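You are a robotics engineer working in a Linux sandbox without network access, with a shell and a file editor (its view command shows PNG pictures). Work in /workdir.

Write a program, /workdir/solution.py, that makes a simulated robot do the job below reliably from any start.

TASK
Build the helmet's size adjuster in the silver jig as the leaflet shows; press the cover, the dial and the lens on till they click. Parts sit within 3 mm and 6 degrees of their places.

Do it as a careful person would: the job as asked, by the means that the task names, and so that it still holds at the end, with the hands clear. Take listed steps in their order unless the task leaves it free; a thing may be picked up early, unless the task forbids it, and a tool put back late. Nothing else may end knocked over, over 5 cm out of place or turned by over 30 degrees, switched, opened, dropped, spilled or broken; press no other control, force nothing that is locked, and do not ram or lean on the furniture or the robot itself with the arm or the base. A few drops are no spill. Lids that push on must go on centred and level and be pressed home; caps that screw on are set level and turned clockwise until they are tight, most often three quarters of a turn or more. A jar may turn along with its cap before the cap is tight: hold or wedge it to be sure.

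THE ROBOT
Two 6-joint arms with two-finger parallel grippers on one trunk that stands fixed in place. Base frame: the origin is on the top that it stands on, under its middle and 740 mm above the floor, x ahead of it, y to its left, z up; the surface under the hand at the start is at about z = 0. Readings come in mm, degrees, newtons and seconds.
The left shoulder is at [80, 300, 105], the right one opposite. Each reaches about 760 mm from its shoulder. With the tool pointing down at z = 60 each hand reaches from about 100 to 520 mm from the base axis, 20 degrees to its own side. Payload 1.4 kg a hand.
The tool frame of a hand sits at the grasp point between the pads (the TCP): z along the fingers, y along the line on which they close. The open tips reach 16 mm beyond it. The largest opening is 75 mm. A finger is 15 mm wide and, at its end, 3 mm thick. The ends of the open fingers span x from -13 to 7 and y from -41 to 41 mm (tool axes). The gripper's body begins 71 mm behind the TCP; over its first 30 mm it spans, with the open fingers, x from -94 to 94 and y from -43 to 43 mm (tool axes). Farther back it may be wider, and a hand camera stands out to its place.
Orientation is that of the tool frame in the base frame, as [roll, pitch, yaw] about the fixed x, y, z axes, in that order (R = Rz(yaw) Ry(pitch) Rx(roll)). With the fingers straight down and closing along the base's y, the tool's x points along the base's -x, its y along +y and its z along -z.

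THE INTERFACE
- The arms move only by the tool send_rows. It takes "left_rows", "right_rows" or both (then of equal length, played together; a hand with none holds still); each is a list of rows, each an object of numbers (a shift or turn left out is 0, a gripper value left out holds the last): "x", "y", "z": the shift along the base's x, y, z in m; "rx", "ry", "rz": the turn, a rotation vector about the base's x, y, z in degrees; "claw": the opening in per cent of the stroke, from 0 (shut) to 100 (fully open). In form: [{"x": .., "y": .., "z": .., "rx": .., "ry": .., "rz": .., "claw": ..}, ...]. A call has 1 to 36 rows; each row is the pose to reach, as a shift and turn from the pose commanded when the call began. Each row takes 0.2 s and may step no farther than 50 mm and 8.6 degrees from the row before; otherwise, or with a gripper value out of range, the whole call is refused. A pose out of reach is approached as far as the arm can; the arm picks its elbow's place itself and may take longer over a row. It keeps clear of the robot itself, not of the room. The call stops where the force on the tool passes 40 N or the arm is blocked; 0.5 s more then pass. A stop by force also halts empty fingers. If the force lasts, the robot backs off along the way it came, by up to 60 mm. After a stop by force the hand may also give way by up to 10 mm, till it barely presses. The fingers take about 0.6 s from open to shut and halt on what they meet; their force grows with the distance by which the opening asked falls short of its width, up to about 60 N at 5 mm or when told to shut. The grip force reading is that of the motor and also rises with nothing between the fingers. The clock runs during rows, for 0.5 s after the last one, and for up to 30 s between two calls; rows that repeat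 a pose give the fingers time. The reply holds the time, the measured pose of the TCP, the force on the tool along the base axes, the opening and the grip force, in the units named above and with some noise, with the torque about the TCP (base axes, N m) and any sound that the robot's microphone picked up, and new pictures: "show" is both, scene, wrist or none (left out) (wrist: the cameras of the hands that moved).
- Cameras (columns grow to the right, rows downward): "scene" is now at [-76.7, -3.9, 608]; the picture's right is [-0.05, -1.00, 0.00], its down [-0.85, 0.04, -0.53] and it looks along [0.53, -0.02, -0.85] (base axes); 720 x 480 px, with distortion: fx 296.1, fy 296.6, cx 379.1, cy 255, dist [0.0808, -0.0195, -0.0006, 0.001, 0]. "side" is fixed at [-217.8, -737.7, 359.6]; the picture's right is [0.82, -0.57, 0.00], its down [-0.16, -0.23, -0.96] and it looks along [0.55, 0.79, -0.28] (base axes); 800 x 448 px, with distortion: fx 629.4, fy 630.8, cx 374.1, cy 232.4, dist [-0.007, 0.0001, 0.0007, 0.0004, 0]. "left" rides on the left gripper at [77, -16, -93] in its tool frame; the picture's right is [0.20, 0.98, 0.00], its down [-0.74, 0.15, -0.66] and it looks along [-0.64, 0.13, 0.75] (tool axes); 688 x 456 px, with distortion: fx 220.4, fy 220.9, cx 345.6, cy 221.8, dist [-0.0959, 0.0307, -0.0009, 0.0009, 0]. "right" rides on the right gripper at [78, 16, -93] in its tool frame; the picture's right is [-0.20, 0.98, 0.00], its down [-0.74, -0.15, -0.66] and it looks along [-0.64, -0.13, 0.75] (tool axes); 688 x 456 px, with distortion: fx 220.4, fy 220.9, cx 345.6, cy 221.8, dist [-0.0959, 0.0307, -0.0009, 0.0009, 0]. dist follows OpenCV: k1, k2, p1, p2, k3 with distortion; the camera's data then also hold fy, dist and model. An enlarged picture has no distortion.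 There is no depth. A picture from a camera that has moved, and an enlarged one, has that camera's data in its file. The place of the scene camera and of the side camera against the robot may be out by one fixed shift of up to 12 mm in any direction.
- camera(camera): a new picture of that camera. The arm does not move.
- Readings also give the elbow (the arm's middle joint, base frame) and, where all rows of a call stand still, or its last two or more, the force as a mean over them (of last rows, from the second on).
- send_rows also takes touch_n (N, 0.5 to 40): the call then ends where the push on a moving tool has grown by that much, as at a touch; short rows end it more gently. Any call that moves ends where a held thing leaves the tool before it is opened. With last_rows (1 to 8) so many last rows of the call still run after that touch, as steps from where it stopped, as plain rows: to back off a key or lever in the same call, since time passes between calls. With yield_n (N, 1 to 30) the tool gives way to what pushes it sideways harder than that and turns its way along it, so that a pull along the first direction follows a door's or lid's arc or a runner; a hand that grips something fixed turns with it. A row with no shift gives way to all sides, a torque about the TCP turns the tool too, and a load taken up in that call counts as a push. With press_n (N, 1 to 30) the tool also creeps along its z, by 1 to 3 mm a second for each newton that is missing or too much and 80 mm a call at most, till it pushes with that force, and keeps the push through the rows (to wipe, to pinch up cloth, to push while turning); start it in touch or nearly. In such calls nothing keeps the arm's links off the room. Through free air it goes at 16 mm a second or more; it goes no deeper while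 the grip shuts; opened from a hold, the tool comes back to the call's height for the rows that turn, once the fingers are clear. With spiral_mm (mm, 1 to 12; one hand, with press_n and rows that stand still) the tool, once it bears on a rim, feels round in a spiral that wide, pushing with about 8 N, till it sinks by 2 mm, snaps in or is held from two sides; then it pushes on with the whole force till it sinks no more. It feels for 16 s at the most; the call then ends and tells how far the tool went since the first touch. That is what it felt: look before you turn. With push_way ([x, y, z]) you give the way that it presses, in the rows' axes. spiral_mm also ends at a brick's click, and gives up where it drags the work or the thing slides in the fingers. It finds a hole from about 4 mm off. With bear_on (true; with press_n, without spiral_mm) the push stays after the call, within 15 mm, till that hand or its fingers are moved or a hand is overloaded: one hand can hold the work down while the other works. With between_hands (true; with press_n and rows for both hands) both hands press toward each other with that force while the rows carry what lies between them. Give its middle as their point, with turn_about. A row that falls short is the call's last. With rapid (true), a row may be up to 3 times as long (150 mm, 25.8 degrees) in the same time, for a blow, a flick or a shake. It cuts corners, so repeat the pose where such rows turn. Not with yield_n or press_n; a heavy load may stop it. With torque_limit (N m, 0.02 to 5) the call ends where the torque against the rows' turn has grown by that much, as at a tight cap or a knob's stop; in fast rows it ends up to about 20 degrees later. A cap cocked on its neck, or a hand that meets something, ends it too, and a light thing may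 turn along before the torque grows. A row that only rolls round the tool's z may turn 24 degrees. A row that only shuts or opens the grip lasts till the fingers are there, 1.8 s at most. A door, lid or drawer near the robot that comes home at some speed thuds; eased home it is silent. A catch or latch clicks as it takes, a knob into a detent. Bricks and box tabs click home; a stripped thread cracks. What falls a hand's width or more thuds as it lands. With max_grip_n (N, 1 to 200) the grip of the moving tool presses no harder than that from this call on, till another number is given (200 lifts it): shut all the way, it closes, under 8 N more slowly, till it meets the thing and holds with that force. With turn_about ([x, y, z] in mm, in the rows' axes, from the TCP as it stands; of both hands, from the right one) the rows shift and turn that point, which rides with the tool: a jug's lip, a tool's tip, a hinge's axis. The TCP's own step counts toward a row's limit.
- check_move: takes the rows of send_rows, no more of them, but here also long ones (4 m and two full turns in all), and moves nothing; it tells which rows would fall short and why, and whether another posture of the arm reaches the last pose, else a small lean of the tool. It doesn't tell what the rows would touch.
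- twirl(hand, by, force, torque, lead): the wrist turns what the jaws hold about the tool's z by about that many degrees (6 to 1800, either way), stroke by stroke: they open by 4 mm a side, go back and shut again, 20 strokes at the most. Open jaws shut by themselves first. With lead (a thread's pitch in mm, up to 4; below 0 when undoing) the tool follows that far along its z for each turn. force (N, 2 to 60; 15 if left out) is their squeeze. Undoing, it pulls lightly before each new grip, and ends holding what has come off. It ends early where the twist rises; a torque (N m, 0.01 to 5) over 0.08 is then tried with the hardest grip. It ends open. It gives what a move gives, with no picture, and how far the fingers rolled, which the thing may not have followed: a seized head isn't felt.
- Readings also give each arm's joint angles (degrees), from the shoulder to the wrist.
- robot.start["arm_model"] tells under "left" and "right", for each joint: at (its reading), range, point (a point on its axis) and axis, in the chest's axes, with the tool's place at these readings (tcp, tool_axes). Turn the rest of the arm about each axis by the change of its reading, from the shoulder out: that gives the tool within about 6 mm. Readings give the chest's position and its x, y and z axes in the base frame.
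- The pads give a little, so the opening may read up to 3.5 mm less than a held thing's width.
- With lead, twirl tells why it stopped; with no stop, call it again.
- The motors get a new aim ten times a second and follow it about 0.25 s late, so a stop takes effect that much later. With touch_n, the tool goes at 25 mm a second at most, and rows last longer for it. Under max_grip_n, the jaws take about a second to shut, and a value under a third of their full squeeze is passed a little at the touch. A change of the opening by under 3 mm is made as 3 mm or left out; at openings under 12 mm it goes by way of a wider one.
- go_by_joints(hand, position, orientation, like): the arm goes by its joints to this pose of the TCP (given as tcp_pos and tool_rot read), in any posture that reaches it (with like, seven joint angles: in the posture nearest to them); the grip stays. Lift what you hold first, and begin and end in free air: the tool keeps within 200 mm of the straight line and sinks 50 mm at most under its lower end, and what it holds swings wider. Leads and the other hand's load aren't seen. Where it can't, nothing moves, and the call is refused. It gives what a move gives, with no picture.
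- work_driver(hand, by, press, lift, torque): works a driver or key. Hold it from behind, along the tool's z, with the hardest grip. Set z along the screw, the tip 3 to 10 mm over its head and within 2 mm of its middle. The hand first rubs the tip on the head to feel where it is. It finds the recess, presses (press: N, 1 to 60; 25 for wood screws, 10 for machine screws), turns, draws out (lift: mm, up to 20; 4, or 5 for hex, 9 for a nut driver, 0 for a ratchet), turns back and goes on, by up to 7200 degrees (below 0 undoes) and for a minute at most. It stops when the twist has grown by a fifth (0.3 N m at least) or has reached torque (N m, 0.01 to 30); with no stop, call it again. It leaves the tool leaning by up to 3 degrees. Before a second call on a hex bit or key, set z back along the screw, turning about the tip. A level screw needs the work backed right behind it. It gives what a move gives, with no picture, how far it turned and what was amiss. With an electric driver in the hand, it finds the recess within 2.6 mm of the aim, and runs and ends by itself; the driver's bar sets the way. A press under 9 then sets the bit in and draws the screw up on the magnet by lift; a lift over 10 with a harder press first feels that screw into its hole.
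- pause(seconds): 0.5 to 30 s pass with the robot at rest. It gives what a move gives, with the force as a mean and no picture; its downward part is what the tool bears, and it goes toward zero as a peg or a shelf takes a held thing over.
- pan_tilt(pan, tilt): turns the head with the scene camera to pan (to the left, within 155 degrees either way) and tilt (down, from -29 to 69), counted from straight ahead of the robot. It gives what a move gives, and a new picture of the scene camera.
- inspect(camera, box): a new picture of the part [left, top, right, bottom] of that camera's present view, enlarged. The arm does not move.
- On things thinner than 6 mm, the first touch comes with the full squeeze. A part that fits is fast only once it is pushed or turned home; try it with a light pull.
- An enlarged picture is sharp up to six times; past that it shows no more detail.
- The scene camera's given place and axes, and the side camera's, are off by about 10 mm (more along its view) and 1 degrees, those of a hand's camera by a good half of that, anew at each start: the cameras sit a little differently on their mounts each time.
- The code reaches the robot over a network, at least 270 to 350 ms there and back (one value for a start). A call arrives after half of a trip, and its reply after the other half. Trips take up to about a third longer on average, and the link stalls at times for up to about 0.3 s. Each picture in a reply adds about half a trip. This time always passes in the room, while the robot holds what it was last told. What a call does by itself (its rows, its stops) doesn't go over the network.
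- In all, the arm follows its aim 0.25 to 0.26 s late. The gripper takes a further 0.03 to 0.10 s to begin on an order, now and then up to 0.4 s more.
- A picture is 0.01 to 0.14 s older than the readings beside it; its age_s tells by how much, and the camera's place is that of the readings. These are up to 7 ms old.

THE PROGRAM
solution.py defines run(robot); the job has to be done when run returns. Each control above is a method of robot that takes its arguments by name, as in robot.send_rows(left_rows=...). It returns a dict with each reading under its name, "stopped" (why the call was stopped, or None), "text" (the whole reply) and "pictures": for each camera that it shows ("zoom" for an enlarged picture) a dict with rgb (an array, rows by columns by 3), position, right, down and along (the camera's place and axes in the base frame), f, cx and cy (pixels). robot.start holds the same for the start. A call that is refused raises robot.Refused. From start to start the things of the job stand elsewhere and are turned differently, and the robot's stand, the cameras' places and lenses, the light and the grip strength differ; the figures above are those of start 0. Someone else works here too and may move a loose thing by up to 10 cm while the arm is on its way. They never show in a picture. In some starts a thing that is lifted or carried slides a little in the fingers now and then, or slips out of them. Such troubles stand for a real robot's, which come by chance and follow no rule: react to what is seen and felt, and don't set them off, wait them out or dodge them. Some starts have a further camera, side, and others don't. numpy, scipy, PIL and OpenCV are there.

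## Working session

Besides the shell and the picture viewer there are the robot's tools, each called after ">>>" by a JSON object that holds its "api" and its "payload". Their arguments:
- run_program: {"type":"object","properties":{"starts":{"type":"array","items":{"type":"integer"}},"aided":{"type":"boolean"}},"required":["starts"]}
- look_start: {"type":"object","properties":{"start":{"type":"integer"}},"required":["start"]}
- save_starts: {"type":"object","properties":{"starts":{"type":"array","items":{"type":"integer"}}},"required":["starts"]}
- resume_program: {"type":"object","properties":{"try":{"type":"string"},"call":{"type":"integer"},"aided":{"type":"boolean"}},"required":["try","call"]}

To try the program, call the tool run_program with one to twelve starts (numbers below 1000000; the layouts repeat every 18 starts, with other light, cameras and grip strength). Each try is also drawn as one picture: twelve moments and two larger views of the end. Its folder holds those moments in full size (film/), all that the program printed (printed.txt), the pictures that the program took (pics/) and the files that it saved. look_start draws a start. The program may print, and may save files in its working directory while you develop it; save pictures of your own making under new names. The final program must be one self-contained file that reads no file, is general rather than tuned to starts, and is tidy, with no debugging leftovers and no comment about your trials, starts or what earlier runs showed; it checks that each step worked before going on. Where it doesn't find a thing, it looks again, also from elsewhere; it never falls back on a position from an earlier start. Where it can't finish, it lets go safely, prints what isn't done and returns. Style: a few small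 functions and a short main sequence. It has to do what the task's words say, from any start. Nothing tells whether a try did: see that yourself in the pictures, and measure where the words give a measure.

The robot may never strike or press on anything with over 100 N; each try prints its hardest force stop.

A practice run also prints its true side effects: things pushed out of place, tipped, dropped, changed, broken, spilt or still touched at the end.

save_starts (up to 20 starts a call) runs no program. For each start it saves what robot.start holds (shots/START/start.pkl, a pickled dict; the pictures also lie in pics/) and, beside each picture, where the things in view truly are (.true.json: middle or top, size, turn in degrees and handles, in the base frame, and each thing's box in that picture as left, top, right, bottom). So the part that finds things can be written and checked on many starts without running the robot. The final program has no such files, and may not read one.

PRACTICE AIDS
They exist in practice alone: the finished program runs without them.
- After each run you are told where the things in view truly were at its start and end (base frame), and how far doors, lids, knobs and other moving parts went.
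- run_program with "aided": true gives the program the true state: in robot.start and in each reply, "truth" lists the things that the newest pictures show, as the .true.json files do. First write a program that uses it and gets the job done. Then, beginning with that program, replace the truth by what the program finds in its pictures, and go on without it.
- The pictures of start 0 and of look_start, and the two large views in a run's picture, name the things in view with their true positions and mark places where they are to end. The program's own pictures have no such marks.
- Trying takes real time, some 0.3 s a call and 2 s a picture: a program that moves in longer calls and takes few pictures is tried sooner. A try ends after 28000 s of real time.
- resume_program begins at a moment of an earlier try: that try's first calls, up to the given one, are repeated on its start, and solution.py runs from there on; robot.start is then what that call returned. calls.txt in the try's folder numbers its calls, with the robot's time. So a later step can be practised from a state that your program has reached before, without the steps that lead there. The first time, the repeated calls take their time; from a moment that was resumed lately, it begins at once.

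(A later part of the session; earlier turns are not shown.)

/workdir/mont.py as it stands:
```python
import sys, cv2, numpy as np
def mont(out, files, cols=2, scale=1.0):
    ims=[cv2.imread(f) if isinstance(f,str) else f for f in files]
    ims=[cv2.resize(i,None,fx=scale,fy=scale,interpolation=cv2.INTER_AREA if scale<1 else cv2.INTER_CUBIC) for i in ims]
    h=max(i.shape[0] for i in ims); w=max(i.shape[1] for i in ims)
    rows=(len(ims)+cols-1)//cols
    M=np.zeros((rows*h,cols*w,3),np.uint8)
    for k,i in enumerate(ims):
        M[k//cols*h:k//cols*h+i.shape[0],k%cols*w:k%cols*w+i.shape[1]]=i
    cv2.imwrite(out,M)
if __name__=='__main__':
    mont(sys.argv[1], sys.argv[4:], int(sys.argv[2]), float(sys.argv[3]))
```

```bash
cd /workdir && cat src/e_find.py src/f_plan.py
```

```text
# ---------------------------------------------------------------- finding things in a picture of the bench

LEVEL = (np.eye(3),)
TURNED = tuple(rot("z", a) for a in range(0, 180, 9))
LEANING = LEVEL + tuple(rot(rot("z", a)[0], 22) for a in range(0, 360, 45))
PROPPED = (tuple(rot("y", pitch) for pitch in (0, 6, -6, 12, -12, 17, -17))
           + tuple(rot("y", pitch) @ rot("x", roll) for pitch in (0, 8, -8) for roll in (22, -22, 48, -48)))
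TOPPLED = LEVEL + tuple(rot("z", a) @ rot("y", 92) for a in range(0, 360, 15))


@dataclass(eq=False)
class Thing:
    name: str
    shape: Shape
    colour: tuple = None  # least and greatest hue, saturation and brightness, against the bench top
    edge: float = 0.0     # it shows a straight edge at least this long (0: it is round)
    rests: tuple = LEVEL  # the ways in which it may lie
    pose: np.ndarray = None

    def distance(self, points):
        return self.shape.distance(apply(inv(self.pose), points))


class Search:
    """Finds things in a view, one after the other; the edges of those found no longer count for the rest."""

    def __init__(self, view, masks):
        self.view, self.masks = view, masks
        self.claimed = np.zeros(view.rgb.shape[:2], np.uint8)
        grid = np.mgrid[:view.size[0]:12, :view.size[1]:12].reshape(2, -1).T
        bench = grid[self.in_range(view.on_level(grid, 0))]
        white = np.median(view.rgb[bench[:, 1], bench[:, 0]], axis=0)
        self.hsv = cv2.cvtColor(cv2.GaussianBlur(np.float32(view.rgb / white), (0, 0), 1), cv2.COLOR_RGB2HSV)
        self.scale = view.f / np.median(view.project(view.on_level(bench, 0))[1][:, 2])
        grey = np.uint8(np.clip(view.rgb.mean(axis=2) / white.mean() * 160, 0, 255))
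        self.segments = cv2.createLineSegmentDetector(cv2.LSD_REFINE_STD, 0.8, 0.6, 0.8).detect(grey)[0]

    def in_range(self, points):
        inside = (points[:, 0] > -30) & (points[:, 0] < 670) & (np.abs(points[:, 1]) < 600)
        for thing in self.masks:
            to_thing = inv(thing.pose)
            inside &= ~thing.shape.hides(apply(to_thing, points + (0, 0, 6)), apply(to_thing, self.view.T[:3, 3]), 0)
        return inside

    def at(self, image, pixels):
        u, v = np.clip(pixels, 0, self.view.size - 1).astype(int).T
        return image[v, u]

    def claim(self, thing):
        points = apply(thing.pose, self.view.visible(thing.shape, thing.pose)[0])
        for pixel in self.view.project(points)[0].astype(int):
            cv2.circle(self.claimed, pixel, 3, 1, -1)
        for _, _, corners in thing.shape.solids:
            hull = cv2.convexHull(np.int32(self.view.project(apply(thing.pose, corners))[0]))
            cv2.polylines(self.claimed, [hull], True, 1, 5)
        rows, columns = np.nonzero(self.claimed)
        self.view.maps[:, rows // 2 + MAP_BORDER, columns // 2 + MAP_BORDER] = 0

    def likeness(self, thing):
        """For each pixel, the share of its surroundings that has the thing's colour, or else has edges."""
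        if thing.colour is None:
            image = cv2.resize(self.view.maps.max(axis=0)[MAP_BORDER:-MAP_BORDER, MAP_BORDER:-MAP_BORDER],
                               self.view.size)
        else:
            hue, low, high = self.hsv[..., 0], *np.reshape(thing.colour, (3, 2)).T
            image = ((hue - low[0]) % 360 <= high[0] - low[0]) & cv2.inRange(self.hsv[..., 1:], low[1:], high[1:]) > 0
        return cv2.GaussianBlur(np.float32(image), (0, 0), 6 * self.scale)

    def spot_guesses(self, thing, likeness):
        spots = likeness - cv2.blur(likeness, (int(60 * self.scale),) * 2)
        peaks = np.argwhere((spots == cv2.dilate(spots, np.ones((15, 15), np.uint8))) & (spots > 0.04))[:, ::-1]
        peaks = peaks[self.in_range(self.view.on_level(peaks, 5))]
        for pixel in peaks[np.argsort(-self.at(spots, peaks))[:8 if thing.colour else 50]]:
            for R in thing.rests:
                yield pixel, R

    def edge_guesses(self, thing):
        for ends in np.reshape(self.segments, (-1, 2, 2)):
            a, b = self.view.on_level(ends, 5)
            if norm(a - b) < thing.edge or not self.in_range((a + b)[None] / 2)[0]:
                continue
            if self.at(self.claimed, np.linspace(*ends, 10)).mean() > 0.7:
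                continue
            nx, ny, nz = np.cross(*self.view.rays(ends))
            for R, sense in itertools.product(thing.rests, (-1, 1)):
                swing = math.acos(np.clip(-nz * R[2, 0] / R[0, 0] / math.hypot(nx, ny), -1, 1))
                yield ends.mean(axis=0), rot("z", math.degrees(math.atan2(ny, nx) + sense * swing)) @ R

    def set_down(self, shape, T, supports):
        """T moved along the line of sight to the lowest place where the shape sinks into nothing."""
        sight, points = T[:3, 3] - self.view.T[:3, 3], apply(T, np.r_[shape.points[::3], shape.points[::3] + (0, 0, 2)])
        lifts = np.arange(0, 30, 0.5) - apply(T, shape.corners())[:, 2].min()
        near = [thing for thing in supports if thing.distance(points).min() < 30]
        for step in np.outer(lifts, sight / sight[2]):
            if all(thing.distance(points + step).min() > -1 for thing in near):
                break
        return moved(T, step)

    def find(self, thing, supports):
        """The most likely pose of a thing, or None if the picture doesn't show it clearly."""
        view, shape, likeness = self.view, thing.shape, self.likeness(thing)
        middle, corners = shape.points.mean(axis=0), shape.corners()

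        def weighed(T, reach):
            T, evidence = view.slide(shape, T, reach)
            centre = apply(T, middle[None])
            tint = min(1, self.at(likeness, view.project(centre)[0])[0] / 0.15) if thing.colour else 1
            facing = min(1, T[:3, 2] @ unit(view.T[:3, 3] - centre[0]) / 0.5) if thing.edge else 1
            return evidence * tint * facing * self.in_range(centre)[0] * (1 if tilt_of(T) < 18 else 0.9), T

        rough = []
        for pixel, R in self.edge_guesses(thing) if thing.edge else self.spot_guesses(thing, likeness):
            T = pose(R, view.on_level(pixel, (R @ middle)[2] - (corners @ R[2]).min())[0] - R @ middle)
            rough.append(weighed(T, np.abs(corners).max() - thing.edge / 2 + 5 if thing.edge else 6 + 0.6 * corners.max()))
        fits, tried = [(0.75 * math.sqrt(corners.max()), None)], []
        for _, T in sorted(rough, key=lambda guess: -guess[0]):
            if len(tried) < 12 and all(norm(gap(T, other)) > 4 for other in tried):
                tried.append(T)
                tilt, rise = (5, 8) if thing.rests is PROPPED else (0.3, 0.5) if tilt_of(T) < 1 else (8, 2)
                for rise, spreads in (rise, (4, 3, 2)), (1, (2, 1.5, 1, 1)):
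                    T = view.slide(shape, self.set_down(shape, T, supports), 4)[0]
                    T, share = fit(shape, [view], T, (4, 4, rise, tilt, tilt, 5), spreads)
                if share > 0.45 and self.in_range(apply(T, corners)).mean() > 0.8:
                    fits.append((weighed(T, 0)[0] * share, T))
        self.fits = sorted(fits, key=lambda found: -found[0])  #DEV
        return max(fits, key=lambda found: found[0])[1]


@dataclass(eq=False)
class Part(Thing):
    detail: Shape = None     # its shape for close looks
    seat: np.ndarray = None  # its place in the jig
    turns: tuple = (0,)      # the turns that leave it looking the same
    grip: tuple = None       # where the fingertips take it (x, z), and its width there
    entry: float = 0.0       # this high above its seat it begins to go in
    push: tuple = None       # for pressing it till it clicks: the fingers' opening, and the level that they bear on
    fitted: bool = False
    failures: list = field(default_factory=list)


def fixtures():
    return [Thing("robot", stand_shape(), pose=np.eye(4)),
            Thing("leaflet", leaflet_shape(), edge=150),
            Thing("jig", jig_shape(), edge=100),
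            Thing("rail tray", rail_tray_shape(), (200, 228, 0.11, 0.3, 0.3, 0.85), edge=60),
            Thing("peg tray", peg_tray_shape(), (200, 228, 0.11, 0.3, 0.2, 0.85), edge=60)]


def parts():
    """The parts, in the leaflet's order."""
    def part(name, detail, colour, seat, turns, grip, entry, rests=LEVEL, shape=None, **more):
        return Part(name, shape or detail, colour, rests=rests, detail=detail, seat=upright(seat[:3], seat[3]),
                    turns=turns, grip=grip, entry=entry, **more)

    any_way = tuple(range(0, 360, 15))
    return [
        part("housing", housing_shape(), (0, 360, 0, 0.15, 0, 0.56), (0, 0, 12, 0), (0, 180), (0, 3, 32.2), 6, TURNED),
        part("left band", band_shape(), None, (-50.4, 0, 14.7, 0), (0,), (-13.4, 6, 12.1), 10.2, PROPPED, edge=40),
        part("right band", band_shape(), None, (50.4, 0, 17.3, 180), (0,), (-13.4, 6, 12.1), 7.6, PROPPED, edge=40),
        part("pinion", pinion_shape(), None, (0, 0, 14.5, 0), any_way, (0, 11, 11.7), 23.5, TOPPLED,
             sketch(3, (6.5, 0, 7), (5.7, 7, 23.2))),
        part("cover", cover_shape(), (190, 210, 0.22, 1, 0.4, 2), (0, 0, 15.9, 0), (0, 180), (0, 3.5, 38.8), 14.5, TURNED,
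             push=(21, 9.8)),
        part("ratchet ring", ring_shape(), (14, 35, 0.35, 1, 0.4, 2), (0, 0, 25.85, 0), any_way, (0, 1.8, 24.4), 12, LEANING,
             sketch(6.6, (11.6, 0.5, 6.8))),
        part("spacer", spacer_shape(), (33, 52, 0.35, 1, 0.3, 1.5), (0, 0, 32.85, 0), any_way, (0, 1, 19), 5, LEANING),
        part("dial", dial_shape(), (262, 292, 0.14, 1, 0.3, 2), (0, 0, 26.9, 0), any_way, (0, 7, 36), 11, push=(0, 15)),
        part("lamp board", board_shape(), (115, 155, 0.13, 1, 0.3, 2), (0, 0, 41.8, 0), any_way, (0, 5, 20.8), 4.2),
        part("lens", lens_shape(), (345, 372, 0.4, 1, 0.4, 2), (0, 0, 45.9, 0), any_way, (0, 2.5, 29), 6.7, push=(0, 12))]


# ---------------------------------------------------------------- choosing grasps, places and routes

GAP = 11.0       # the open fingers are this much wider than a part
REGRASP = 30.0   # the cost of setting a part down to take it anew; costs are about degrees of tilt


@functools.cache
def hand_points(shut, opening):
    """Points on the fingers, all along their stroke, and on the gripper's body; and the room that each needs."""
    profile = [(5.6, 16), (0, 16), (-5.2, 16), (-10.7, 10.4), (-16, 4.8), (-27, -7), (-38, -20), (-50, -32),
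               (5.6, 8), (5.6, 0), (5.6, -10), (5.6, -30), (5.6, -52), (-8, 3), (-14, -10)]
    fingers = [(x, k * y, z) for x, z in profile for k in (-1, 1)
               for y in np.linspace(shut / 2 + 1, opening / 2 + np.interp(-z, (-16, 10.7, 53), (2.8, 7.6, 25.2)), 3)]
    body = list(itertools.product((-94, -47, 0, 47, 94), (-43, 0, 43), (-71, -105)))
    return np.array(fingers + body), np.r_[np.zeros(len(fingers)), np.full(len(body), 8.0)]


def grasp_of(part, yaw, tilt):
    """The tool's pose in the frame of a part."""
    R, lift = downward(yaw, tilt), 5.5 * abs(math.sin(math.radians(tilt)))
    x, z, _ = part.grip
    return pose(R, (x, 0, z + lift) - R @ FINGERTIP)


def lean_of(T):
    """How far a tool pose leans from pointing straight down."""
    return 180 - tilt_of(T)


def strain(arm, T, *others):
    """How awkward a tool pose is for an arm, which also has to reach the other poses."""
    slack = min(map(arm.slack, (T, *others)))
    if slack < 2.5:
        return math.inf
    _, radius, _, _, _, roll = arm.posture(T)
    return max(0, 10 - slack) + 0.02 * abs(roll) + 0.02 * abs(radius - 300)


class Planner:
    def __init__(self, arms, things):
        self.arms, self.things = arms, things

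    def others(self, part, loose=False):
        return [thing for thing in self.things if thing is not part and thing.pose is not None
                and (not loose or isinstance(thing, Part) and not thing.fitted)]

    def room(self, arm, T, part, opening, load=()):
        """How near the arm and a load (points, tool frame) come to anything but the part, and to what."""
        points, margins = hand_points(part.grip[2] if part else 0, opening)
        bones = arm.bones(T)
        limbs = np.linspace(bones[1:-1], bones[2:], 4).reshape(-1, 3)
        points = np.vstack([apply(T, np.vstack([points, *load])) + (0, 0, 3), limbs])
        margins = np.r_[margins, np.zeros(len(points) - len(margins) - len(limbs)), np.full(len(limbs), 50)]
        gaps = [((thing.distance(points) - margins).min(), thing) for thing in self.others(part)]
        return min(gaps + [((points[:, 2] - margins).min(), None)], key=lambda item: item[0])

    def crowding(self, arm, T, part):
        """The cost of a tight fit for the open hand, and the loose part to be moved first, if there is one."""
        room, thing = self.room(arm, T, part, part.grip[2] + GAP)
        return 7 * max(0, 4 - room), thing if room < 0.5 and thing in self.others(part, loose=True) else None

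    def in_the_way(self, part, T, margin):
        """A loose part that comes within margin of this one, if this were at T or above it."""
        points = np.vstack([apply(raised(T, height), part.shape.points[::4]) for height in (0, 6, 12)])
        return next((thing for thing in self.others(part, loose=True) if thing.distance(points).min() < margin), None)

    def seating(self, arm, part, hold, jig):
        """Cost and pose for putting a part, held in this way, into the jig; and the part in the way of the hand."""
        goals = [jig @ part.seat @ upright((0, 0, 0), turn) for turn in part.turns]
        lean = lean_of(goals[0] @ inv(hold))
        costs = [(strain(arm, T, raised(T, part.entry + 22)), goal) for goal in goals for T in [goal @ inv(hold)]]
        cost, goal = min(costs, key=lambda item: item[0])
        if lean > 21 or cost == math.inf:
            return math.inf, None, None
        crowding, blocker = self.crowding(arm, goal @ inv(hold), part)
        return cost + lean + crowding, goal, blocker

    def grasps(self, part, jig, toppled=False):
        """Every arm and kind of grasp for a part, with the cost of what follows the pick."""
        tilts = (0, 8, -8, 16, -16, 24, -24, 32, 40) if not toppled else (52, -52)
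        for arm, yaw, tilt in itertools.product(self.arms, (0,) if len(part.turns) > 1 else (0, 180), tilts):
            grasp = grasp_of(part, yaw, tilt)
            cost, _, blocker = (math.inf, None, None) if jig is None else self.seating(arm, part, inv(grasp), jig)
            yield (arm, grasp, cost, blocker) if cost < REGRASP + abs(tilt) else (arm, grasp, REGRASP + abs(tilt), None)

    def picks(self, part, place, grasps):
        """The ways to take a part that lies at a place, from the cheapest on."""
        found = []
        for (arm, grasp, later, blocker), turn in itertools.product(grasps, part.turns):
            grasp = upright((0, 0, 0), turn) @ grasp
            T = place @ grasp
            cost = later + 0.3 * lean_of(T) + strain(arm, T, backed(T, 40), raised(T, 22))
            cost += sum(25 for other, R in part.failures if other is arm and norm(rotvec(R.T @ T[:3, :3])) < 20)
            if cost < math.inf:
                found.append((cost, arm, grasp, blocker))
        return sorted(found, key=lambda item: item[0])

    def pick(self, part, jig=None):
        """The best arm and grasp for a part, and the part that has to be moved first, if any."""
        best = math.inf, None, None, None
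        for cost, arm, grasp, blocker in self.picks(part, part.pose, list(self.grasps(part, jig, tilt_of(part.pose) > 70))):
            if cost >= best[0]:
                break
            crowding, neighbour = self.crowding(arm, part.pose @ grasp, part)
            best = min(best, (cost + crowding, arm, grasp, neighbour or blocker), key=lambda item: item[0])
        if best[1] is None:
            raise Trouble(f"the {part.name} is out of reach")
        self.cost = best[0]  #DEV
        return best[1:]

    def spot(self, arm, part, hold, jig):
        """A free place on the bench for a part held in this way, from which it can well be taken to the jig."""
        grasps = [grasp for grasp in self.grasps(part, jig) if grasp[2] < REGRASP]
        excess = max(0, lean_of(inv(hold)) - 38)
        lean = rot(unit(np.cross(inv(hold)[:3, 2], (0, 0, -1))), min(excess, 20))
        here, outline, options = arm.pose()[:2, 3], part.shape.points[::5], []
        for x, y in itertools.product(range(130, 470, 30), range(-420, 421, 30)):
            if min(thing.distance(np.array([(x, y, 2.0)])).min() for thing in self.others(part)) > 32:
                for yaw in range(0, 360, 20):
                    goal = upright((x, y, 0), yaw) @ pose(lean, (0, 0, -(outline @ lean[2]).min()))
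                    cost = strain(arm, goal @ inv(hold), raised(goal @ inv(hold), 40))
                    options.append((cost + 0.02 * norm(here - (x, y)) + 0.02 * norm(jig[:2, 3] - (x, y)), yaw, goal))
        best, onward = (math.inf, None), {}
        for cost, yaw, goal in sorted(options, key=lambda item: item[0]):
            if cost >= best[0]:
                break
            key = (*goal[:2, 3], yaw if len(part.turns) < 3 else 0)
            if key not in onward:
                picks = self.picks(part, upright((*goal[:2, 3], 0), yaw), grasps)
                points = apply(goal, outline) + (0, 0, 1)
                room = min(thing.distance(points).min() for thing in self.others(part))
                onward[key] = (picks[0][0] if picks else 60) + 0.5 * max(0, 35 - room) + 10 * max(0, 15 - room)
            if cost + onward[key] < best[0]:
                cost += onward[key] + self.crowding(arm, raised(goal @ inv(hold), 2), part)[0]
                best = min(best, (cost, goal), key=lambda item: item[0])
        if best[1] is None:
            raise Trouble(f"there is no free place for the {part.name}")
        return best[1]

    def route(self, arm, goal, part=None, hold=None):
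        """Tool poses up, across and down to the goal, as low as is safe."""
        load = [] if hold is None else [apply(hold, part.shape.points[::12])]
        start, best = arm.pose(), (-math.inf, None)
        for drawn_in, height in itertools.product((math.inf, 300, 220), (55, 80, 105, 135)):
            ends = [arm.lifted(T, height, drawn_in) for T in (start, goal)]
            ways = [arm.lifted(start, height), *ends, arm.lifted(goal, height)]
            across = [T for A, B in zip(ways, ways[1:]) for T in arm.between(A, B)]
            room = min([self.room(arm, T, part if load else None, 50, load)[0] if arm.slack(T) > 0 else -50
                        for T in across], default=math.inf)
            if room > best[0]:
                best = room, arm.between(start, ways[0], 0.6) + across + arm.between(ways[-1], goal, 0.6)
            if room > 22:
                break
        self.route_room = best[0]  #DEV
        return best[1]
```

```bash
cd /workdir && cat devv.py t4.py t3.py par.sh src/devlog.py
```

```text
import pickle,sys,time,inspect,glob,json,os
for _f in sorted(glob.glob('/workdir/src/[a-f]_*.py')): exec(compile(open(_f).read(),_f,'exec'))
from mont import mont
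np.set_printoptions(precision=2, suppress=True, linewidth=200)
def campose(p):
    R=np.c_[p['right'], p['down'], p['along']]
    return pose(Rotation.from_matrix(R).as_matrix(), p['position'])
def readpose(r, side):
    return pose(Rotation.from_euler("xyz", r[side + "_tool_rot"], degrees=True).as_matrix(), r[side + "_tcp_pos"])
def undist(p,f=None):
    if 'dist' not in p: return p
    K=np.array([[p['f'],0,p['cx']],[0,p['fy'],p['cy']],[0,0,1]])
    K2=K.copy(); K2[1,1]=K2[0,0]
    return dict(p,rgb=cv2.undistort(p['rgb'],K,np.array(p['dist']),None,K2))
def draw(view, items, scale=1, crop=None, gain=1, text=''):
    im=cv2.resize(np.clip(view.rgb[:,:,::-1].astype(np.float32)*gain,0,255).astype(np.uint8),None,fx=scale,fy=scale,interpolation=cv2.INTER_CUBIC)
    allp=[]
    for shape,T in items:
        p,t=view.visible(shape,T)
        if len(p)==0: continue
        px=view.project(apply(T,p))[0]
        best=view.match(apply(T,p),t@T[:3,:3].T,1.0)[3]
        allp.append(px)
        for u,b in zip(px,best):
            c=tuple(int(round(x)) for x in (u+.5)*scale-.5)
            cv2.circle(im,c,1 if scale>=1 else 0,(0,255,0) if b>.4 else (0,0,255),-1)
    if crop and allp:
        a=np.vstack(allp)*scale; lo=np.maximum(a.min(0)-crop,0).astype(int); hi=(a.max(0)+crop).astype(int)
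        im=im[lo[1]:hi[1],lo[0]:hi[0]].copy()
    if text: cv2.putText(im,text,(5,20),0,.6,(0,255,255),2)
    return im
def flat_dims(fn):
    d={}
    for k,p in inspect.signature(fn).parameters.items():
        if isinstance(p.default,tuple):
            for i,v in enumerate(p.default): d['%s.%d'%(k,i)]=v
        else: d[k]=p.default
    return d
def builder_of(fn):
    def b(d):
        kw={}
        for k,v in d.items():
            if '.' in k: kw[k.split('.')[0]]=kw.get(k.split('.')[0],())+(v,)
            else: kw[k]=v
        return fn(**kw)
    return b
def bundle(fn, free, views, poses, doubt, spreads=(3,2,1.5,1.5,1,1,1,1), pd=1.0, priors=None, d=None):
    """views[i] (a view or list) sees shape at poses[i]; refines dims."""
    builder=builder_of(fn); d=dict(flat_dims(fn),**(d or {})); d0=dict(d); poses=list(poses); priors=list(poses) if priors is None else priors; n=len(free)
    for sp in spreads:
      for it in range(2):
        s=builder(d); alt=[]
        for k in free:
            e=dict(d); e[k]+=1e-3; alt.append(builder(e))
        N=n+6*len(views); H=np.zeros((N,N)); b=np.zeros(N); sh=[]
        for j,k in enumerate(free): H[j,j]+=1/pd**2; b[j]+=(d0[k]-d[k])/pd**2
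        for i,(vs,T) in enumerate(zip(views,poses)):
          sl=slice(n+6*i,n+6*i+6); S=np.diag(1/np.square(doubt,dtype=float)); H[sl,sl]+=S; b[sl]+=S@gap(T,priors[i])
          for v in (vs if isinstance(vs,list) else [vs]):
            eye=apply(inv(T),v.T[:3,3]); P,Tn=s.outline(eye)
            keep=np.flatnonzero(v.contains(v.project(apply(T,P))[0]))
            for o,pl,g in [(s,T,-.08)]+v.screens:
                keep=keep[~o.hides(apply(inv(pl)@T,P[keep]),apply(inv(pl),v.T[:3,3]),g)]
            if len(keep)<5: sh.append(0); continue
            arms=P[keep]@T[:3,:3].T
            off,w,slope,best=v.match(arms+T[:3,3],Tn[keep]@T[:3,:3].T,sp); w=w/sp**2
            J=np.zeros((len(keep),n+6))
            for j,a in enumerate(alt):
                Q=a.outline(eye)[0]
                if Q.shape==P.shape: J[:,j]=(((Q-P)[keep]/1e-3@T[:3,:3].T)*slope).sum(1)
            J[:,n:]=np.c_[slope,np.radians(np.cross(arms,slope))]
            ix=np.r_[np.arange(n),np.arange(n+6*i,n+6*i+6)]
            H[np.ix_(ix,ix)]+=J.T@(J*w[:,None]); b[ix]+=J.T@(w*off); sh.append(best.mean())
        x=np.linalg.solve(H,b)
        for j,k in enumerate(free): d[k]+=x[j]
        poses=[moved(T,x[n+6*i:n+6*i+6]) for i,T in enumerate(poses)]
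    sd=np.sqrt(np.diag(np.linalg.inv(H)))
    print('  '.join('%s=%.2f(%.2f)'%(k,d[k],sd[j]) for j,k in enumerate(free))); print('share',np.array(sh))
    return d,poses
def load(run):
    return pickle.load(open(sorted(glob.glob('/workdir/runs/%s*'%run))[-1]+'/pics.pkl','rb'))
def view_of(p):
    v=View(p,p['T'])
    if 'tool' in p: v.screens=[(finger_shape(p['opening']),p['tool'],.7)]
    return v
def rectify(v, T, xr, yr, s, z=0, gain=1):
    K = np.array([[v.f,0,v.centre[0]],[0,v.f,v.centre[1]],[0,0,1]])
    M = (inv(v.T) @ T)[:3]
    A = np.array([[1/s,0,xr[0]],[0,-1/s,yr[1]],[0,0,z],[0,0,1]])
    im = cv2.warpPerspective(np.clip(v.rgb[:,:,::-1]*float(gain),0,255).astype(np.uint8), K@M@A, (int((xr[1]-xr[0])*s), int((yr[1]-yr[0])*s)), flags=cv2.INTER_CUBIC|cv2.WARP_INVERSE_MAP)
    for x in range(int(xr[0]//10*10), int(xr[1])+1, 10):
        u=int((x-xr[0])*s); cv2.putText(im,str(x),(u-8,12),0,.35,(0,255,255),1)
        for y in range(int(yr[0]//10*10), int(yr[1])+1, 10):
            cv2.circle(im,(u,int((yr[1]-y)*s)),1,(0,0,255),-1)
    for y in range(int(yr[0]//10*10), int(yr[1])+1, 10):
        cv2.putText(im,str(y),(2,int((yr[1]-y)*s)+4),0,.35,(0,255,255),1)
    return im
JIGXY={0:(340,-40),1:(340,10),12:(340,10),15:(340,10),2:(340,60),3:(340,60),5:(340,60),7:(340,60),4:(240,10),10:(240,10),6:(290,110),8:(340,-40),9:(340,-40),17:(340,-40),11:(290,-90),13:(240,-90),14:(340,-140),16:(290,10)}
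NAMES={'adjuster housing':'housing','toothed band':'band','pinion':'pinion','ratchet ring':'ring','brass spacer':'spacer','lamp board':'board','adjuster cover':'cover','ribbed dial':'dial','lamp lens':'lens','leaflet':'leaflet'}
def truths(start):
    things={}
    for cam in ('scene','left','right','side'):
        f='/workdir/shots/%d/pics/000_%s.true.json'%(start%18,cam)
        if os.path.exists(f):
            for t in json.load(open(f))['things']: things[(t['name'],tuple(t['centre']))]=dict(t,name=NAMES[t['name']])
    return list(things.values())
def pano(k,tag='p'):
    p=pickle.load(open('/workdir/panos/%d%s.pkl'%(k,tag),'rb')); p['rgb']=p['rgb'].astype(np.float32)
    return View(p,p['T'])
def tpano(k,tag='p'):
    v=pano(k,tag); v.T=pickle.load(open('/workdir/panos/true.pkl','rb'))[k]; return v

class FakeRobot:
    def __init__(s,k): s.start=pickle.load(open('/workdir/shots/%d/start.pkl'%k,'rb'))
def fakearm(k,side,tag='p'):
    a=Arm(FakeRobot(k),side)
    if tag=='p':
        T=a.tool([110*a.sign,280,200,0,0,0]); a.reply=dict(a.reply); a.reply[side+'_tcp_pos']=T[:3,3]; a.reply[side+'_tool_rot']=Rotation.from_matrix(T[:3,:3]).as_euler('xyz',degrees=True)
    return a
# offline survey -> worlds/k.pkl
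from devv import *
os.makedirs('worlds',exist_ok=True)
for k in map(int,sys.argv[1:]):
    F,P=fixtures(),parts(); out=[str(k)]; t0=time.time()
    for tag in 'ps':
        v=pano(k,tag); T,sh=locate(F[0].shape,v,np.eye(4),50,(12,12,15,.7,.7,1),2); v.T=inv(T)@v.T
        arms=[Thing('arm',fakearm(k,sd,tag).bulk(),pose=np.eye(4)) for sd in ('left','right')]
        S=Search(v,[F[0]]+arms); sup=[]
        for th in F+sorted(P,key=lambda p:(p.colour is None)):
            if th.pose is None:
                th.pose=S.find(th,sup if isinstance(th,Part) else [])
                if th.pose is None: out.append('%s NONE(%s)'%(th.name,tag)); continue
                tt=[t for t in truths(k) if t['name']==th.name.split()[-1] and t['name']!='leaflet']
                if tt:
                    c=apply(th.pose,(th.shape.corners().min(0)+th.shape.corners().max(0))/2)
                    t=min(tt,key=lambda t:norm(c-t['centre'])); e=norm((c-t['centre'])[:2]); dz=c[2]-t['centre'][2]; dt=tilt_of(th.pose)-t['tilt']
                    if e>5 or abs(dz)>3 or abs(dt)>4 or tag=='s': out.append('%s %.0f [e%.0f z%.0f t%.0f/%d]'%(th.name,S.fits[0][0],e,dz,tilt_of(th.pose),t['tilt']))
            S.claim(th)
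            if th.name=='leaflet': S.masks.append(th)
            elif th.name in ('jig','rail tray','peg tray','cover','housing'): sup.append(th)
        if all(t.pose is not None for t in F+P): break
    pickle.dump({t.name:t.pose for t in F+P},open('worlds/%d.pkl'%k,'wb')); print(*out,'%.0fs'%(time.time()-t0),flush=True)
from devv import *
def things():
    return [Thing('leaflet',leaflet_shape(),edge=150),Thing('jig',jig_shape(),edge=100),Thing('rail',rail_tray_shape(),(200,228,.11,.3,.35,.85),60),Thing('peg',peg_tray_shape(),(200,228,.11,.3,.2,.85),60),
    Thing('housing',housing_shape(),(0,360,0,.15,0,.56),0,TURNED),
    Thing('cover',cover_shape(),(190,210,.22,1,.4,2),0,TURNED),Thing('band',band_shape(),None,40,PROPPED),Thing('band',band_shape(),None,40,PROPPED),Thing('ring',sketch(6.6,(11.6,.5,6.8)),(14,35,.35,1,.4,2),0,LEANING),Thing('spacer',spacer_shape(),(33,52,.35,1,.3,1.5),0,LEANING),
    Thing('dial',dial_shape(),(262,292,.14,1,.3,2)),Thing('board',board_shape(),(115,155,.13,1,.3,2)),Thing('lens',lens_shape(),(345,372,.4,1,.4,2)),Thing('pinion',sketch(3,(6.5,0,7),(5.7,7,23.2)),None,0,TOPPLED)]
tag=sys.argv[1]
for k in map(int,sys.argv[2:]):
    t0=time.time(); v=pano(k,tag); st=Thing('stand',stand_shape(),pose=np.eye(4))
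    T,sh=locate(st.shape,v,np.eye(4),50,(12,12,10,.7,.7,1),2); v.T=inv(T)@v.T
    S=Search(v); S.masks.append(st); S.claim(st); S.masks+=[Thing('arm',fakearm(k,sd,tag).bulk(),pose=np.eye(4)) for sd in ('left','right')]; tr=truths(k); out=['%d reg%.2f'%(k,sh)]; sup=[]; items=[]; ts=[]
    for th in things():
        t1=time.time(); P,sh=S.find(th,[] if th.name in('rail','peg') else sup); ts.append(time.time()-t1)
        if P is None or sh<.42: out.append(th.name+' NONE'); continue
        far=[f[0] for f in S.fits if f[1] is not None and norm(f[1][:2,3]-P[:2,3])>25]+[0]; q='/%.0f/%.0f'%(S.fits[0][0],far[0])
        th.pose=P; S.claim(th); items.append((th.shape,P))
        if th.name=='leaflet': S.masks.append(th)
        if th.name in('jig','rail','peg','cover','housing'): sup.append(th)
        c=apply(P,(th.shape.corners().min(0)+th.shape.corners().max(0))/2)
        tt=[t for t in tr if t['name']==th.name]
        if tt:
            t=min(tt,key=lambda t:norm(c-t['centre'])); e=norm((c-t['centre'])[:2]); dz=c[2]-t['centre'][2]; dt=tilt_of(P)-t['tilt']
            out.append('%s %.2f%s'%(th.name[:3],sh,q)+(' [e%.0f z%.0f t%.0f/%d]'%(e,dz,tilt_of(P),t['tilt']) if e>5 or abs(dz)>3 or abs(dt)>4 else ''))
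        else: out.append('%s %.2f%s'%(th.name[:3],sh,q))
    print(' '.join(out),'%.0fs'%(time.time()-t0), np.round(ts,1) if k==0 else '',flush=True)
    cv2.imwrite('v/f%d.jpg'%k,draw(v,items))
export OMP_NUM_THREADS=1 OPENBLAS_NUM_THREADS=1; (python "$@" 0 1 2 3 4 5 6 7 8 > v/o1 2>&1 & python "$@" 9 10 11 12 13 14 15 16 17 > v/o2 2>&1; wait); cat v/o1 v/o2


# ==== DEV
import pickle, time, json, os
np.set_printoptions(precision=2, suppress=True, linewidth=200)
PICS = []
def keep(view, tag, **kw):
    PICS.append(dict(rgb=view.rgb, f=view.f, cx=view.centre[0], cy=view.centre[1], T=view.T, tag=tag, **kw))
    return len(PICS)
def dump():
    pickle.dump(PICS, open('pics.pkl', 'wb'))
def truth_of(start):
    things = {}
    for cam in ('scene', 'left', 'right', 'side'):
        f = '/workdir/shots/%d/pics/000_%s.true.json' % (start % 18, cam)
        if os.path.exists(f):
            for t in json.load(open(f))['things']:
                things[(t['name'], tuple(t['centre']))] = t
    out = {}
    for t in things.values():
        out.setdefault(t['name'], []).append(upright([*t['centre'][:2], t['foot_top_z'][0]], t['yaw']))
    return out
def overlay(view, items, name, text=''):
    im = view.rgb[:, :, ::-1].copy()
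    for shape, T in items:
        p, t = view.visible(shape, T)
        if len(p) == 0: continue
        best = view.match(apply(T, p), t @ T[:3, :3].T, 1.0)[3]
        for u, b in zip(view.project(apply(T, p))[0], best):
            cv2.circle(im, tuple(int(round(x)) for x in u), 1, (0, 255, 0) if b > .4 else (0, 0, 255), -1)
    cv2.putText(im, name + ' ' + text, (5, 20), 0, .6, (0, 255, 255), 2)
    os.makedirs('ov', exist_ok=True); cv2.imwrite('ov/%s.jpg' % name, im)
```

```bash
cd /workdir && cat exp5.py; ls start0/pics runs | head -60; cat ov.py mont.py mkpano.py
```

```text
def grasp(x, level, yaw, tilt=0):
    R = downward(yaw, tilt)
    return pose(R, np.array([x, 0, level + 5.5 * abs(math.sin(math.radians(tilt)))]) - R @ FINGERTIP)
def say(arm, tag, goal=None, H=None):
    r = arm.reply
    print(tag, ('tip %s' % apply(arm.pose(), FINGERTIP)) if H is None else 'off %s' % gap(goal, arm.pose() @ H), 'F', r[arm.side + '_ft_force'], 'open', arm.opening(), [l[:150] for l in r['text'].split('\n') if not l.startswith(('left', 'right', 'chest', 'head', 'clock'))])
def hop(arm, T, z=110, opening=None):
    A = arm.pose(); A2 = raised(A, max(0, z - A[2, 3])); B2 = raised(T, max(0, z - T[2, 3]))
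    if arm.follow(arm.between(A, A2) + arm.between(A2, B2) + arm.between(B2, T), opening): say(arm, 'HOP STOP')
def park(a): hop(a, a.tool([100 * a.sign, 280, 200, 0, 0, 0]))
def xpick(arm, shape, P, G, width, top, name):
    hop(arm, raised(P @ G, top + 20), 90, width + 12)
    v = arm.look(around(apply(P, shape.corners()), 15))
    S, sh = locate(shape, v, P, 22, (10, 10, 2, 1, 1, 4), 4); print(name, 'first', gap(P, S), round(sh, 2))
    overlay(v, [(shape, S)], '%03d' % keep(v, name + ' first', P=S), name)
    arm.settle(raised(S @ G, top + 2), 1, 2)
    v = arm.look(around(apply(S, shape.corners()), 4))
    S2, sh = locate(shape, v, S, 4, (2, 2, 1, 1, 1, 2)); print(' second', gap(S, S2), round(sh, 2))
    overlay(v, [(shape, S2)], '%03d' % keep(v, name + ' second', P=S2), name)
    arm.move(raised(S2 @ G, 3), pace=0.3); ok = arm.settle(S2 @ G, 0.8, 0.6)
    H = inv(arm.pose()) @ S2
    arm.grip(0); say(arm, ' shut %s' % ok)
    arm.move(raised(arm.pose(), 35), pace=0.4)
    E = arm.pose() @ H
    v = arm.look(around(apply(E, shape.corners()), 4))
    S3, sh = locate(shape, v, E, 4, (1, 1, .5, 2, 2, 2)); H2 = inv(arm.pose()) @ S3
    print(' held', gap(H, H2), 'vs plan', gap(inv(G), H2), round(sh, 2))
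    overlay(v, [(shape, S3)], '%03d' % keep(v, name + ' held', P=S3), name)
    return H2
def xalign(arm, shape, H, base, J, goal, heights, name):
    hop(arm, raised(goal @ inv(H), heights[0]), 100)
    for h in heights:
        arm.settle(raised(goal @ inv(H), h), 0.5, 0.8, 0.4)
        E = arm.pose() @ H
        v = arm.look(np.vstack([around(apply(E, shape.corners()), 5), around(np.r_[goal[:2, 3], 22], 42)]))
        S3, sh2 = fit(shape, [v], E, (.5, .5, .3, 1, 1, 1), (3, 2, 1.5, 1, 1))
        v.screens.append((shape, S3, 1.0))
        S, sh = locate(base, v, J, 8, (3, 3, 1.3, .7, .7, 1))
        H2 = inv(arm.pose()) @ S3
        print(' at', h, 'jig', gap(J, S), round(sh, 2), 'held', gap(H, H2), round(sh2, 2)); H = H2
        overlay(v, [(base, S)], '%03d' % keep(v, name + ' align', J=S, P=S3), name)
        arm.correct(S, J)
    arm.settle(raised(goal @ inv(H), heights[-1]), 0.4, 0.8, 0.4)
    say(arm, ' ready', goal, H)
    return H
def best_grasp(arm, P, goal, x, level, turns):
    out = []
    rnd = len(turns) > 2
    for tilt in (0, 8, -8, 16, -16, 24, 32):
        for a in (range(0, 360, 15) if rnd else (0, 180)):
            G = grasp(x, level, a, tilt)
            s1 = min(arm.slack(P @ G), arm.slack(raised(P @ G, 45)))
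            if s1 < 2: continue
            for b in turns:
                Q = goal @ upright((0, 0, 0), b)
                s = min(s1, arm.slack(Q @ G), arm.slack(raised(Q @ G, 40)))
                if s > 2: out.append((abs(tilt) + max(0, 15 - s) + .02 * abs(arm.posture(Q @ G)[5]) + .02 * abs(arm.posture(P @ G)[5]), tilt, G, Q))
    return min(out, key=lambda o: o[0]) if out else None
def survey_pics(arms, J, base, name, z, which):
    for a in which:
        for yaw in (-90, -20):
            hop(a, pose(downward(yaw * a.sign), [*J[:2, 3], z + 32]), opening=75)
            for r in (50, 22):
                v = a.look(around([*J[:2, 3], z - 12], r))
                if r == 50: S, sh = locate(base, v, J, 8, (3, 3, 1.3, .7, .7, 1))
                overlay(v, [(base, S)], '%03d' % keep(v, name + ' cal', J=S, tool=a.pose(), opening=a.opening()), name)
        if a is not which[-1]: park(a)
def run(robot):
    tr = truth_of(12); J = upright([341, 10, 0], -90); base = jig_shape()
    arms = {s: Arm(robot, s) for s in ('left', 'right')}
    L, R = arms['left'], arms['right']
    for a in R, L:
        a.calibrate()
        hop(a, pose(downward(-60 * a.sign), [335, 10 + 30 * a.sign, 85]))
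        v = a.look(around(apply(J, [(-120, 0, 12), (120, 0, 12)]), 45))
        S, sh = locate(base, v, J, 30, (10, 10, 4, 2, 2, 4), 10); a.correct(S, J)
        if a is R: park(a)
    RND = range(0, 360, 15); b0, b1 = tr['toothed band']
    steps = [('housing', housing_shape(), tr['adjuster housing'][0], 0, 3, 32, 26, upright((0, 0, 12)), (0, 180), (25, 9), 0),
             ('bandL', band_shape(), b0, -14, 4.5, 14, 15, upright((-50.4, 0, 14.55)), (0,), (28, 13), 0),
             ('bandR', band_shape(), b1, -14, 4.5, 14, 15, upright((50.4, 0, 17.15), 180), (0,), (26, 10.5), 0),
             ('pinion', pinion_shape(), tr['pinion'][0], 0, 10, 12, 23, upright((0, 0, 14.4)), RND, (38, 26), 0),
             ('cover', cover_shape(), tr['adjuster cover'][0], 0, 4, 39, 10, upright((0, 0, 14.5)), (0, 180), (32, 18), 1),
             ('ring', ring_shape(), tr['ratchet ring'][0], 0, 1.5, 24, 7, upright((0, 0, 24.5)), RND, (28, 15.5), 0),
             ('spacer', spacer_shape(), tr['brass spacer'][0], 0, 1, 19, 5, upright((0, 0, 31.5)), RND, (21, 8.5), 0),
             ('dial', dial_shape(), tr['ribbed dial'][0], 0, 7, 36, 19, upright((0, 0, 25)), RND, (28, 15), 1),
             ('board', board_shape(), tr['lamp board'][0], 0, 4, 21, 10, upright((0, 0, 40.5)), RND, (20, 6), 0),
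             ('lens', lens_shape(), tr['lamp lens'][0], 0, 2, 29, 12, upright((0, 0, 44)), RND, (22, 9), 1)]
    last = L
    try:
      for name, shape, P, x, level, width, top, seat, turns, heights, click in steps:
        opts = [(o, a) for a in (L, R) for o in [best_grasp(a, P, J @ seat, x, level, turns)] if o]
        (c, tilt, G, goal), arm = min(opts, key=lambda o: o[0][0]); print('==', name, arm.side, tilt)
        if arm is not last: park(last)
        last = arm
        H = xpick(arm, shape, P, G, width, top, name)
        H = xalign(arm, shape, H, base, J, goal, heights, name)
        h = heights[-1]
        while h > 0:
            h = max(h - 6, -1); before = (arm.pose() @ H)[2, 3]
            arm.move(raised(goal @ inv(H), h), pace=.15); say(arm, ' down %.0f' % h, goal, H)
            if (arm.pose() @ H)[2, 3] > goal[2, 3] + h + 4 and h > 0: break
        arm.send([np.zeros(6)] * 8, press_n=6, push_way=[0, 0, -1]); say(arm, ' press', goal, H)
        if click:
            for n in (15, 25, 30):
                arm.send([np.zeros(6)] * 8, press_n=n, push_way=[0, 0, -1]); say(arm, ' press %d' % n, goal, H)
                if 'click' in arm.reply['text']: print(arm.reply.keys()); break
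        elif (arm.pose() @ H)[2, 3] > goal[2, 3] + 2:
            arm.send([np.zeros(6)] * 8, press_n=8, spiral_mm=3, push_way=[0, 0, -1]); say(arm, ' spiral', goal, H)
        arm.grip(width + 10); say(arm, ' open', goal, H)
        arm.move(raised(arm.pose(), 35), pace=.4)
        v = arm.look(np.vstack([around(apply(goal, shape.corners()), 5), around(np.r_[goal[:2, 3], 22], 42)]), [(shape, goal, 1)])
        S, sh = locate(base, v, J, 8, (3, 3, 1.3, .7, .7, 1)); v.screens[-1] = (base, S, -.2)
        S2, sh2 = locate(shape, v, S @ inv(J) @ goal, 4, (1, 1, 1.5, 2, 2, 2))
        print('result', gap(S @ inv(J) @ goal, S2), round(sh, 2), round(sh2, 2))
        overlay(v, [(shape, S2)], '%03d' % keep(v, name + ' done', J=S, P=S2))
        base.join(shape, seat)
        other = L if arm is R else R
        survey_pics(arms, J, base, name, max(38, seat[2, 3] + top), [arm, other]); last = other
    finally:
        dump()
runs:
002_start0
003_start12
004_start12
005_start12
006_start12
007_start12
008_start18
008_start19
008_start20
009_start21
009_start22
009_start23
009_start24
009_start25
009_start26
009_start27
009_start28
009_start29
009_start30
009_start31
009_start32
010_start33
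010_start34
010_start35

start0/pics:
000_left.json
000_left.png
000_right.json
000_right.png
000_scene.json
000_scene.png
000_side.json
000_side.png
import sys,glob
from mont import mont
# ov.py run cols scale idx...   -> v/a.png
run=sorted(glob.glob('runs/%s*'%sys.argv[1]))[-1]
fs=[f for i in sys.argv[4:] for f in sorted(glob.glob('%s/ov/%03d*.jpg'%(run,int(i))))]
mont('v/a.png',fs,int(sys.argv[2]),float(sys.argv[3]))
import sys, cv2, numpy as np
def mont(out, files, cols=2, scale=1.0):
    ims=[cv2.imread(f) if isinstance(f,str) else f for f in files]
    ims=[cv2.resize(i,None,fx=scale,fy=scale,interpolation=cv2.INTER_AREA if scale<1 else cv2.INTER_CUBIC) for i in ims]
    h=max(i.shape[0] for i in ims); w=max(i.shape[1] for i in ims)
    rows=(len(ims)+cols-1)//cols
    M=np.zeros((rows*h,cols*w,3),np.uint8)
    for k,i in enumerate(ims):
        M[k//cols*h:k//cols*h+i.shape[0],k%cols*w:k%cols*w+i.shape[1]]=i
    cv2.imwrite(out,M)
if __name__=='__main__':
    mont(sys.argv[1], sys.argv[4:], int(sys.argv[2]), float(sys.argv[3]))
from devv import *
class Fake(Camera):
    def __init__(s,files): s.files=list(files)
    def enlarge(s,pts):
        c=pts.mean(0)
        best=None
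        for f in s.files:
            j=json.load(open(f)); im=cv2.imread(f[:-5]+'.png')[:,:,::-1]
            d=abs((im.shape[1]/2-j['cx'])/j['f']-c[0])+abs((im.shape[0]/2-j['cy'])/j['f']-c[1])
            if best is None or d<best[0]: best=(d,dict(j,rgb=im.copy()))
        return best[1]
os.makedirs('panos',exist_ok=True)
for st in range(18,36):
    d=glob.glob('runs/0[01][089]_start%d'%st)[0]
    fs=sorted(glob.glob(d+'/pics/*_zoom.json'))
    for tag,ff in ('s',fs[:6]),('p',fs[6:]):
        v=Fake(ff).panorama()
        pickle.dump(dict(rgb=v.rgb.astype(np.float16),f=v.f,cx=v.centre[0],cy=v.centre[1],T=v.T),open('panos/%d%s.pkl'%(st%18,tag),'wb'))
        cv2.imwrite('panos/%d%s.jpg'%(st%18,tag),v.rgb[:,:,::-1].clip(0,255).astype(np.uint8))
```

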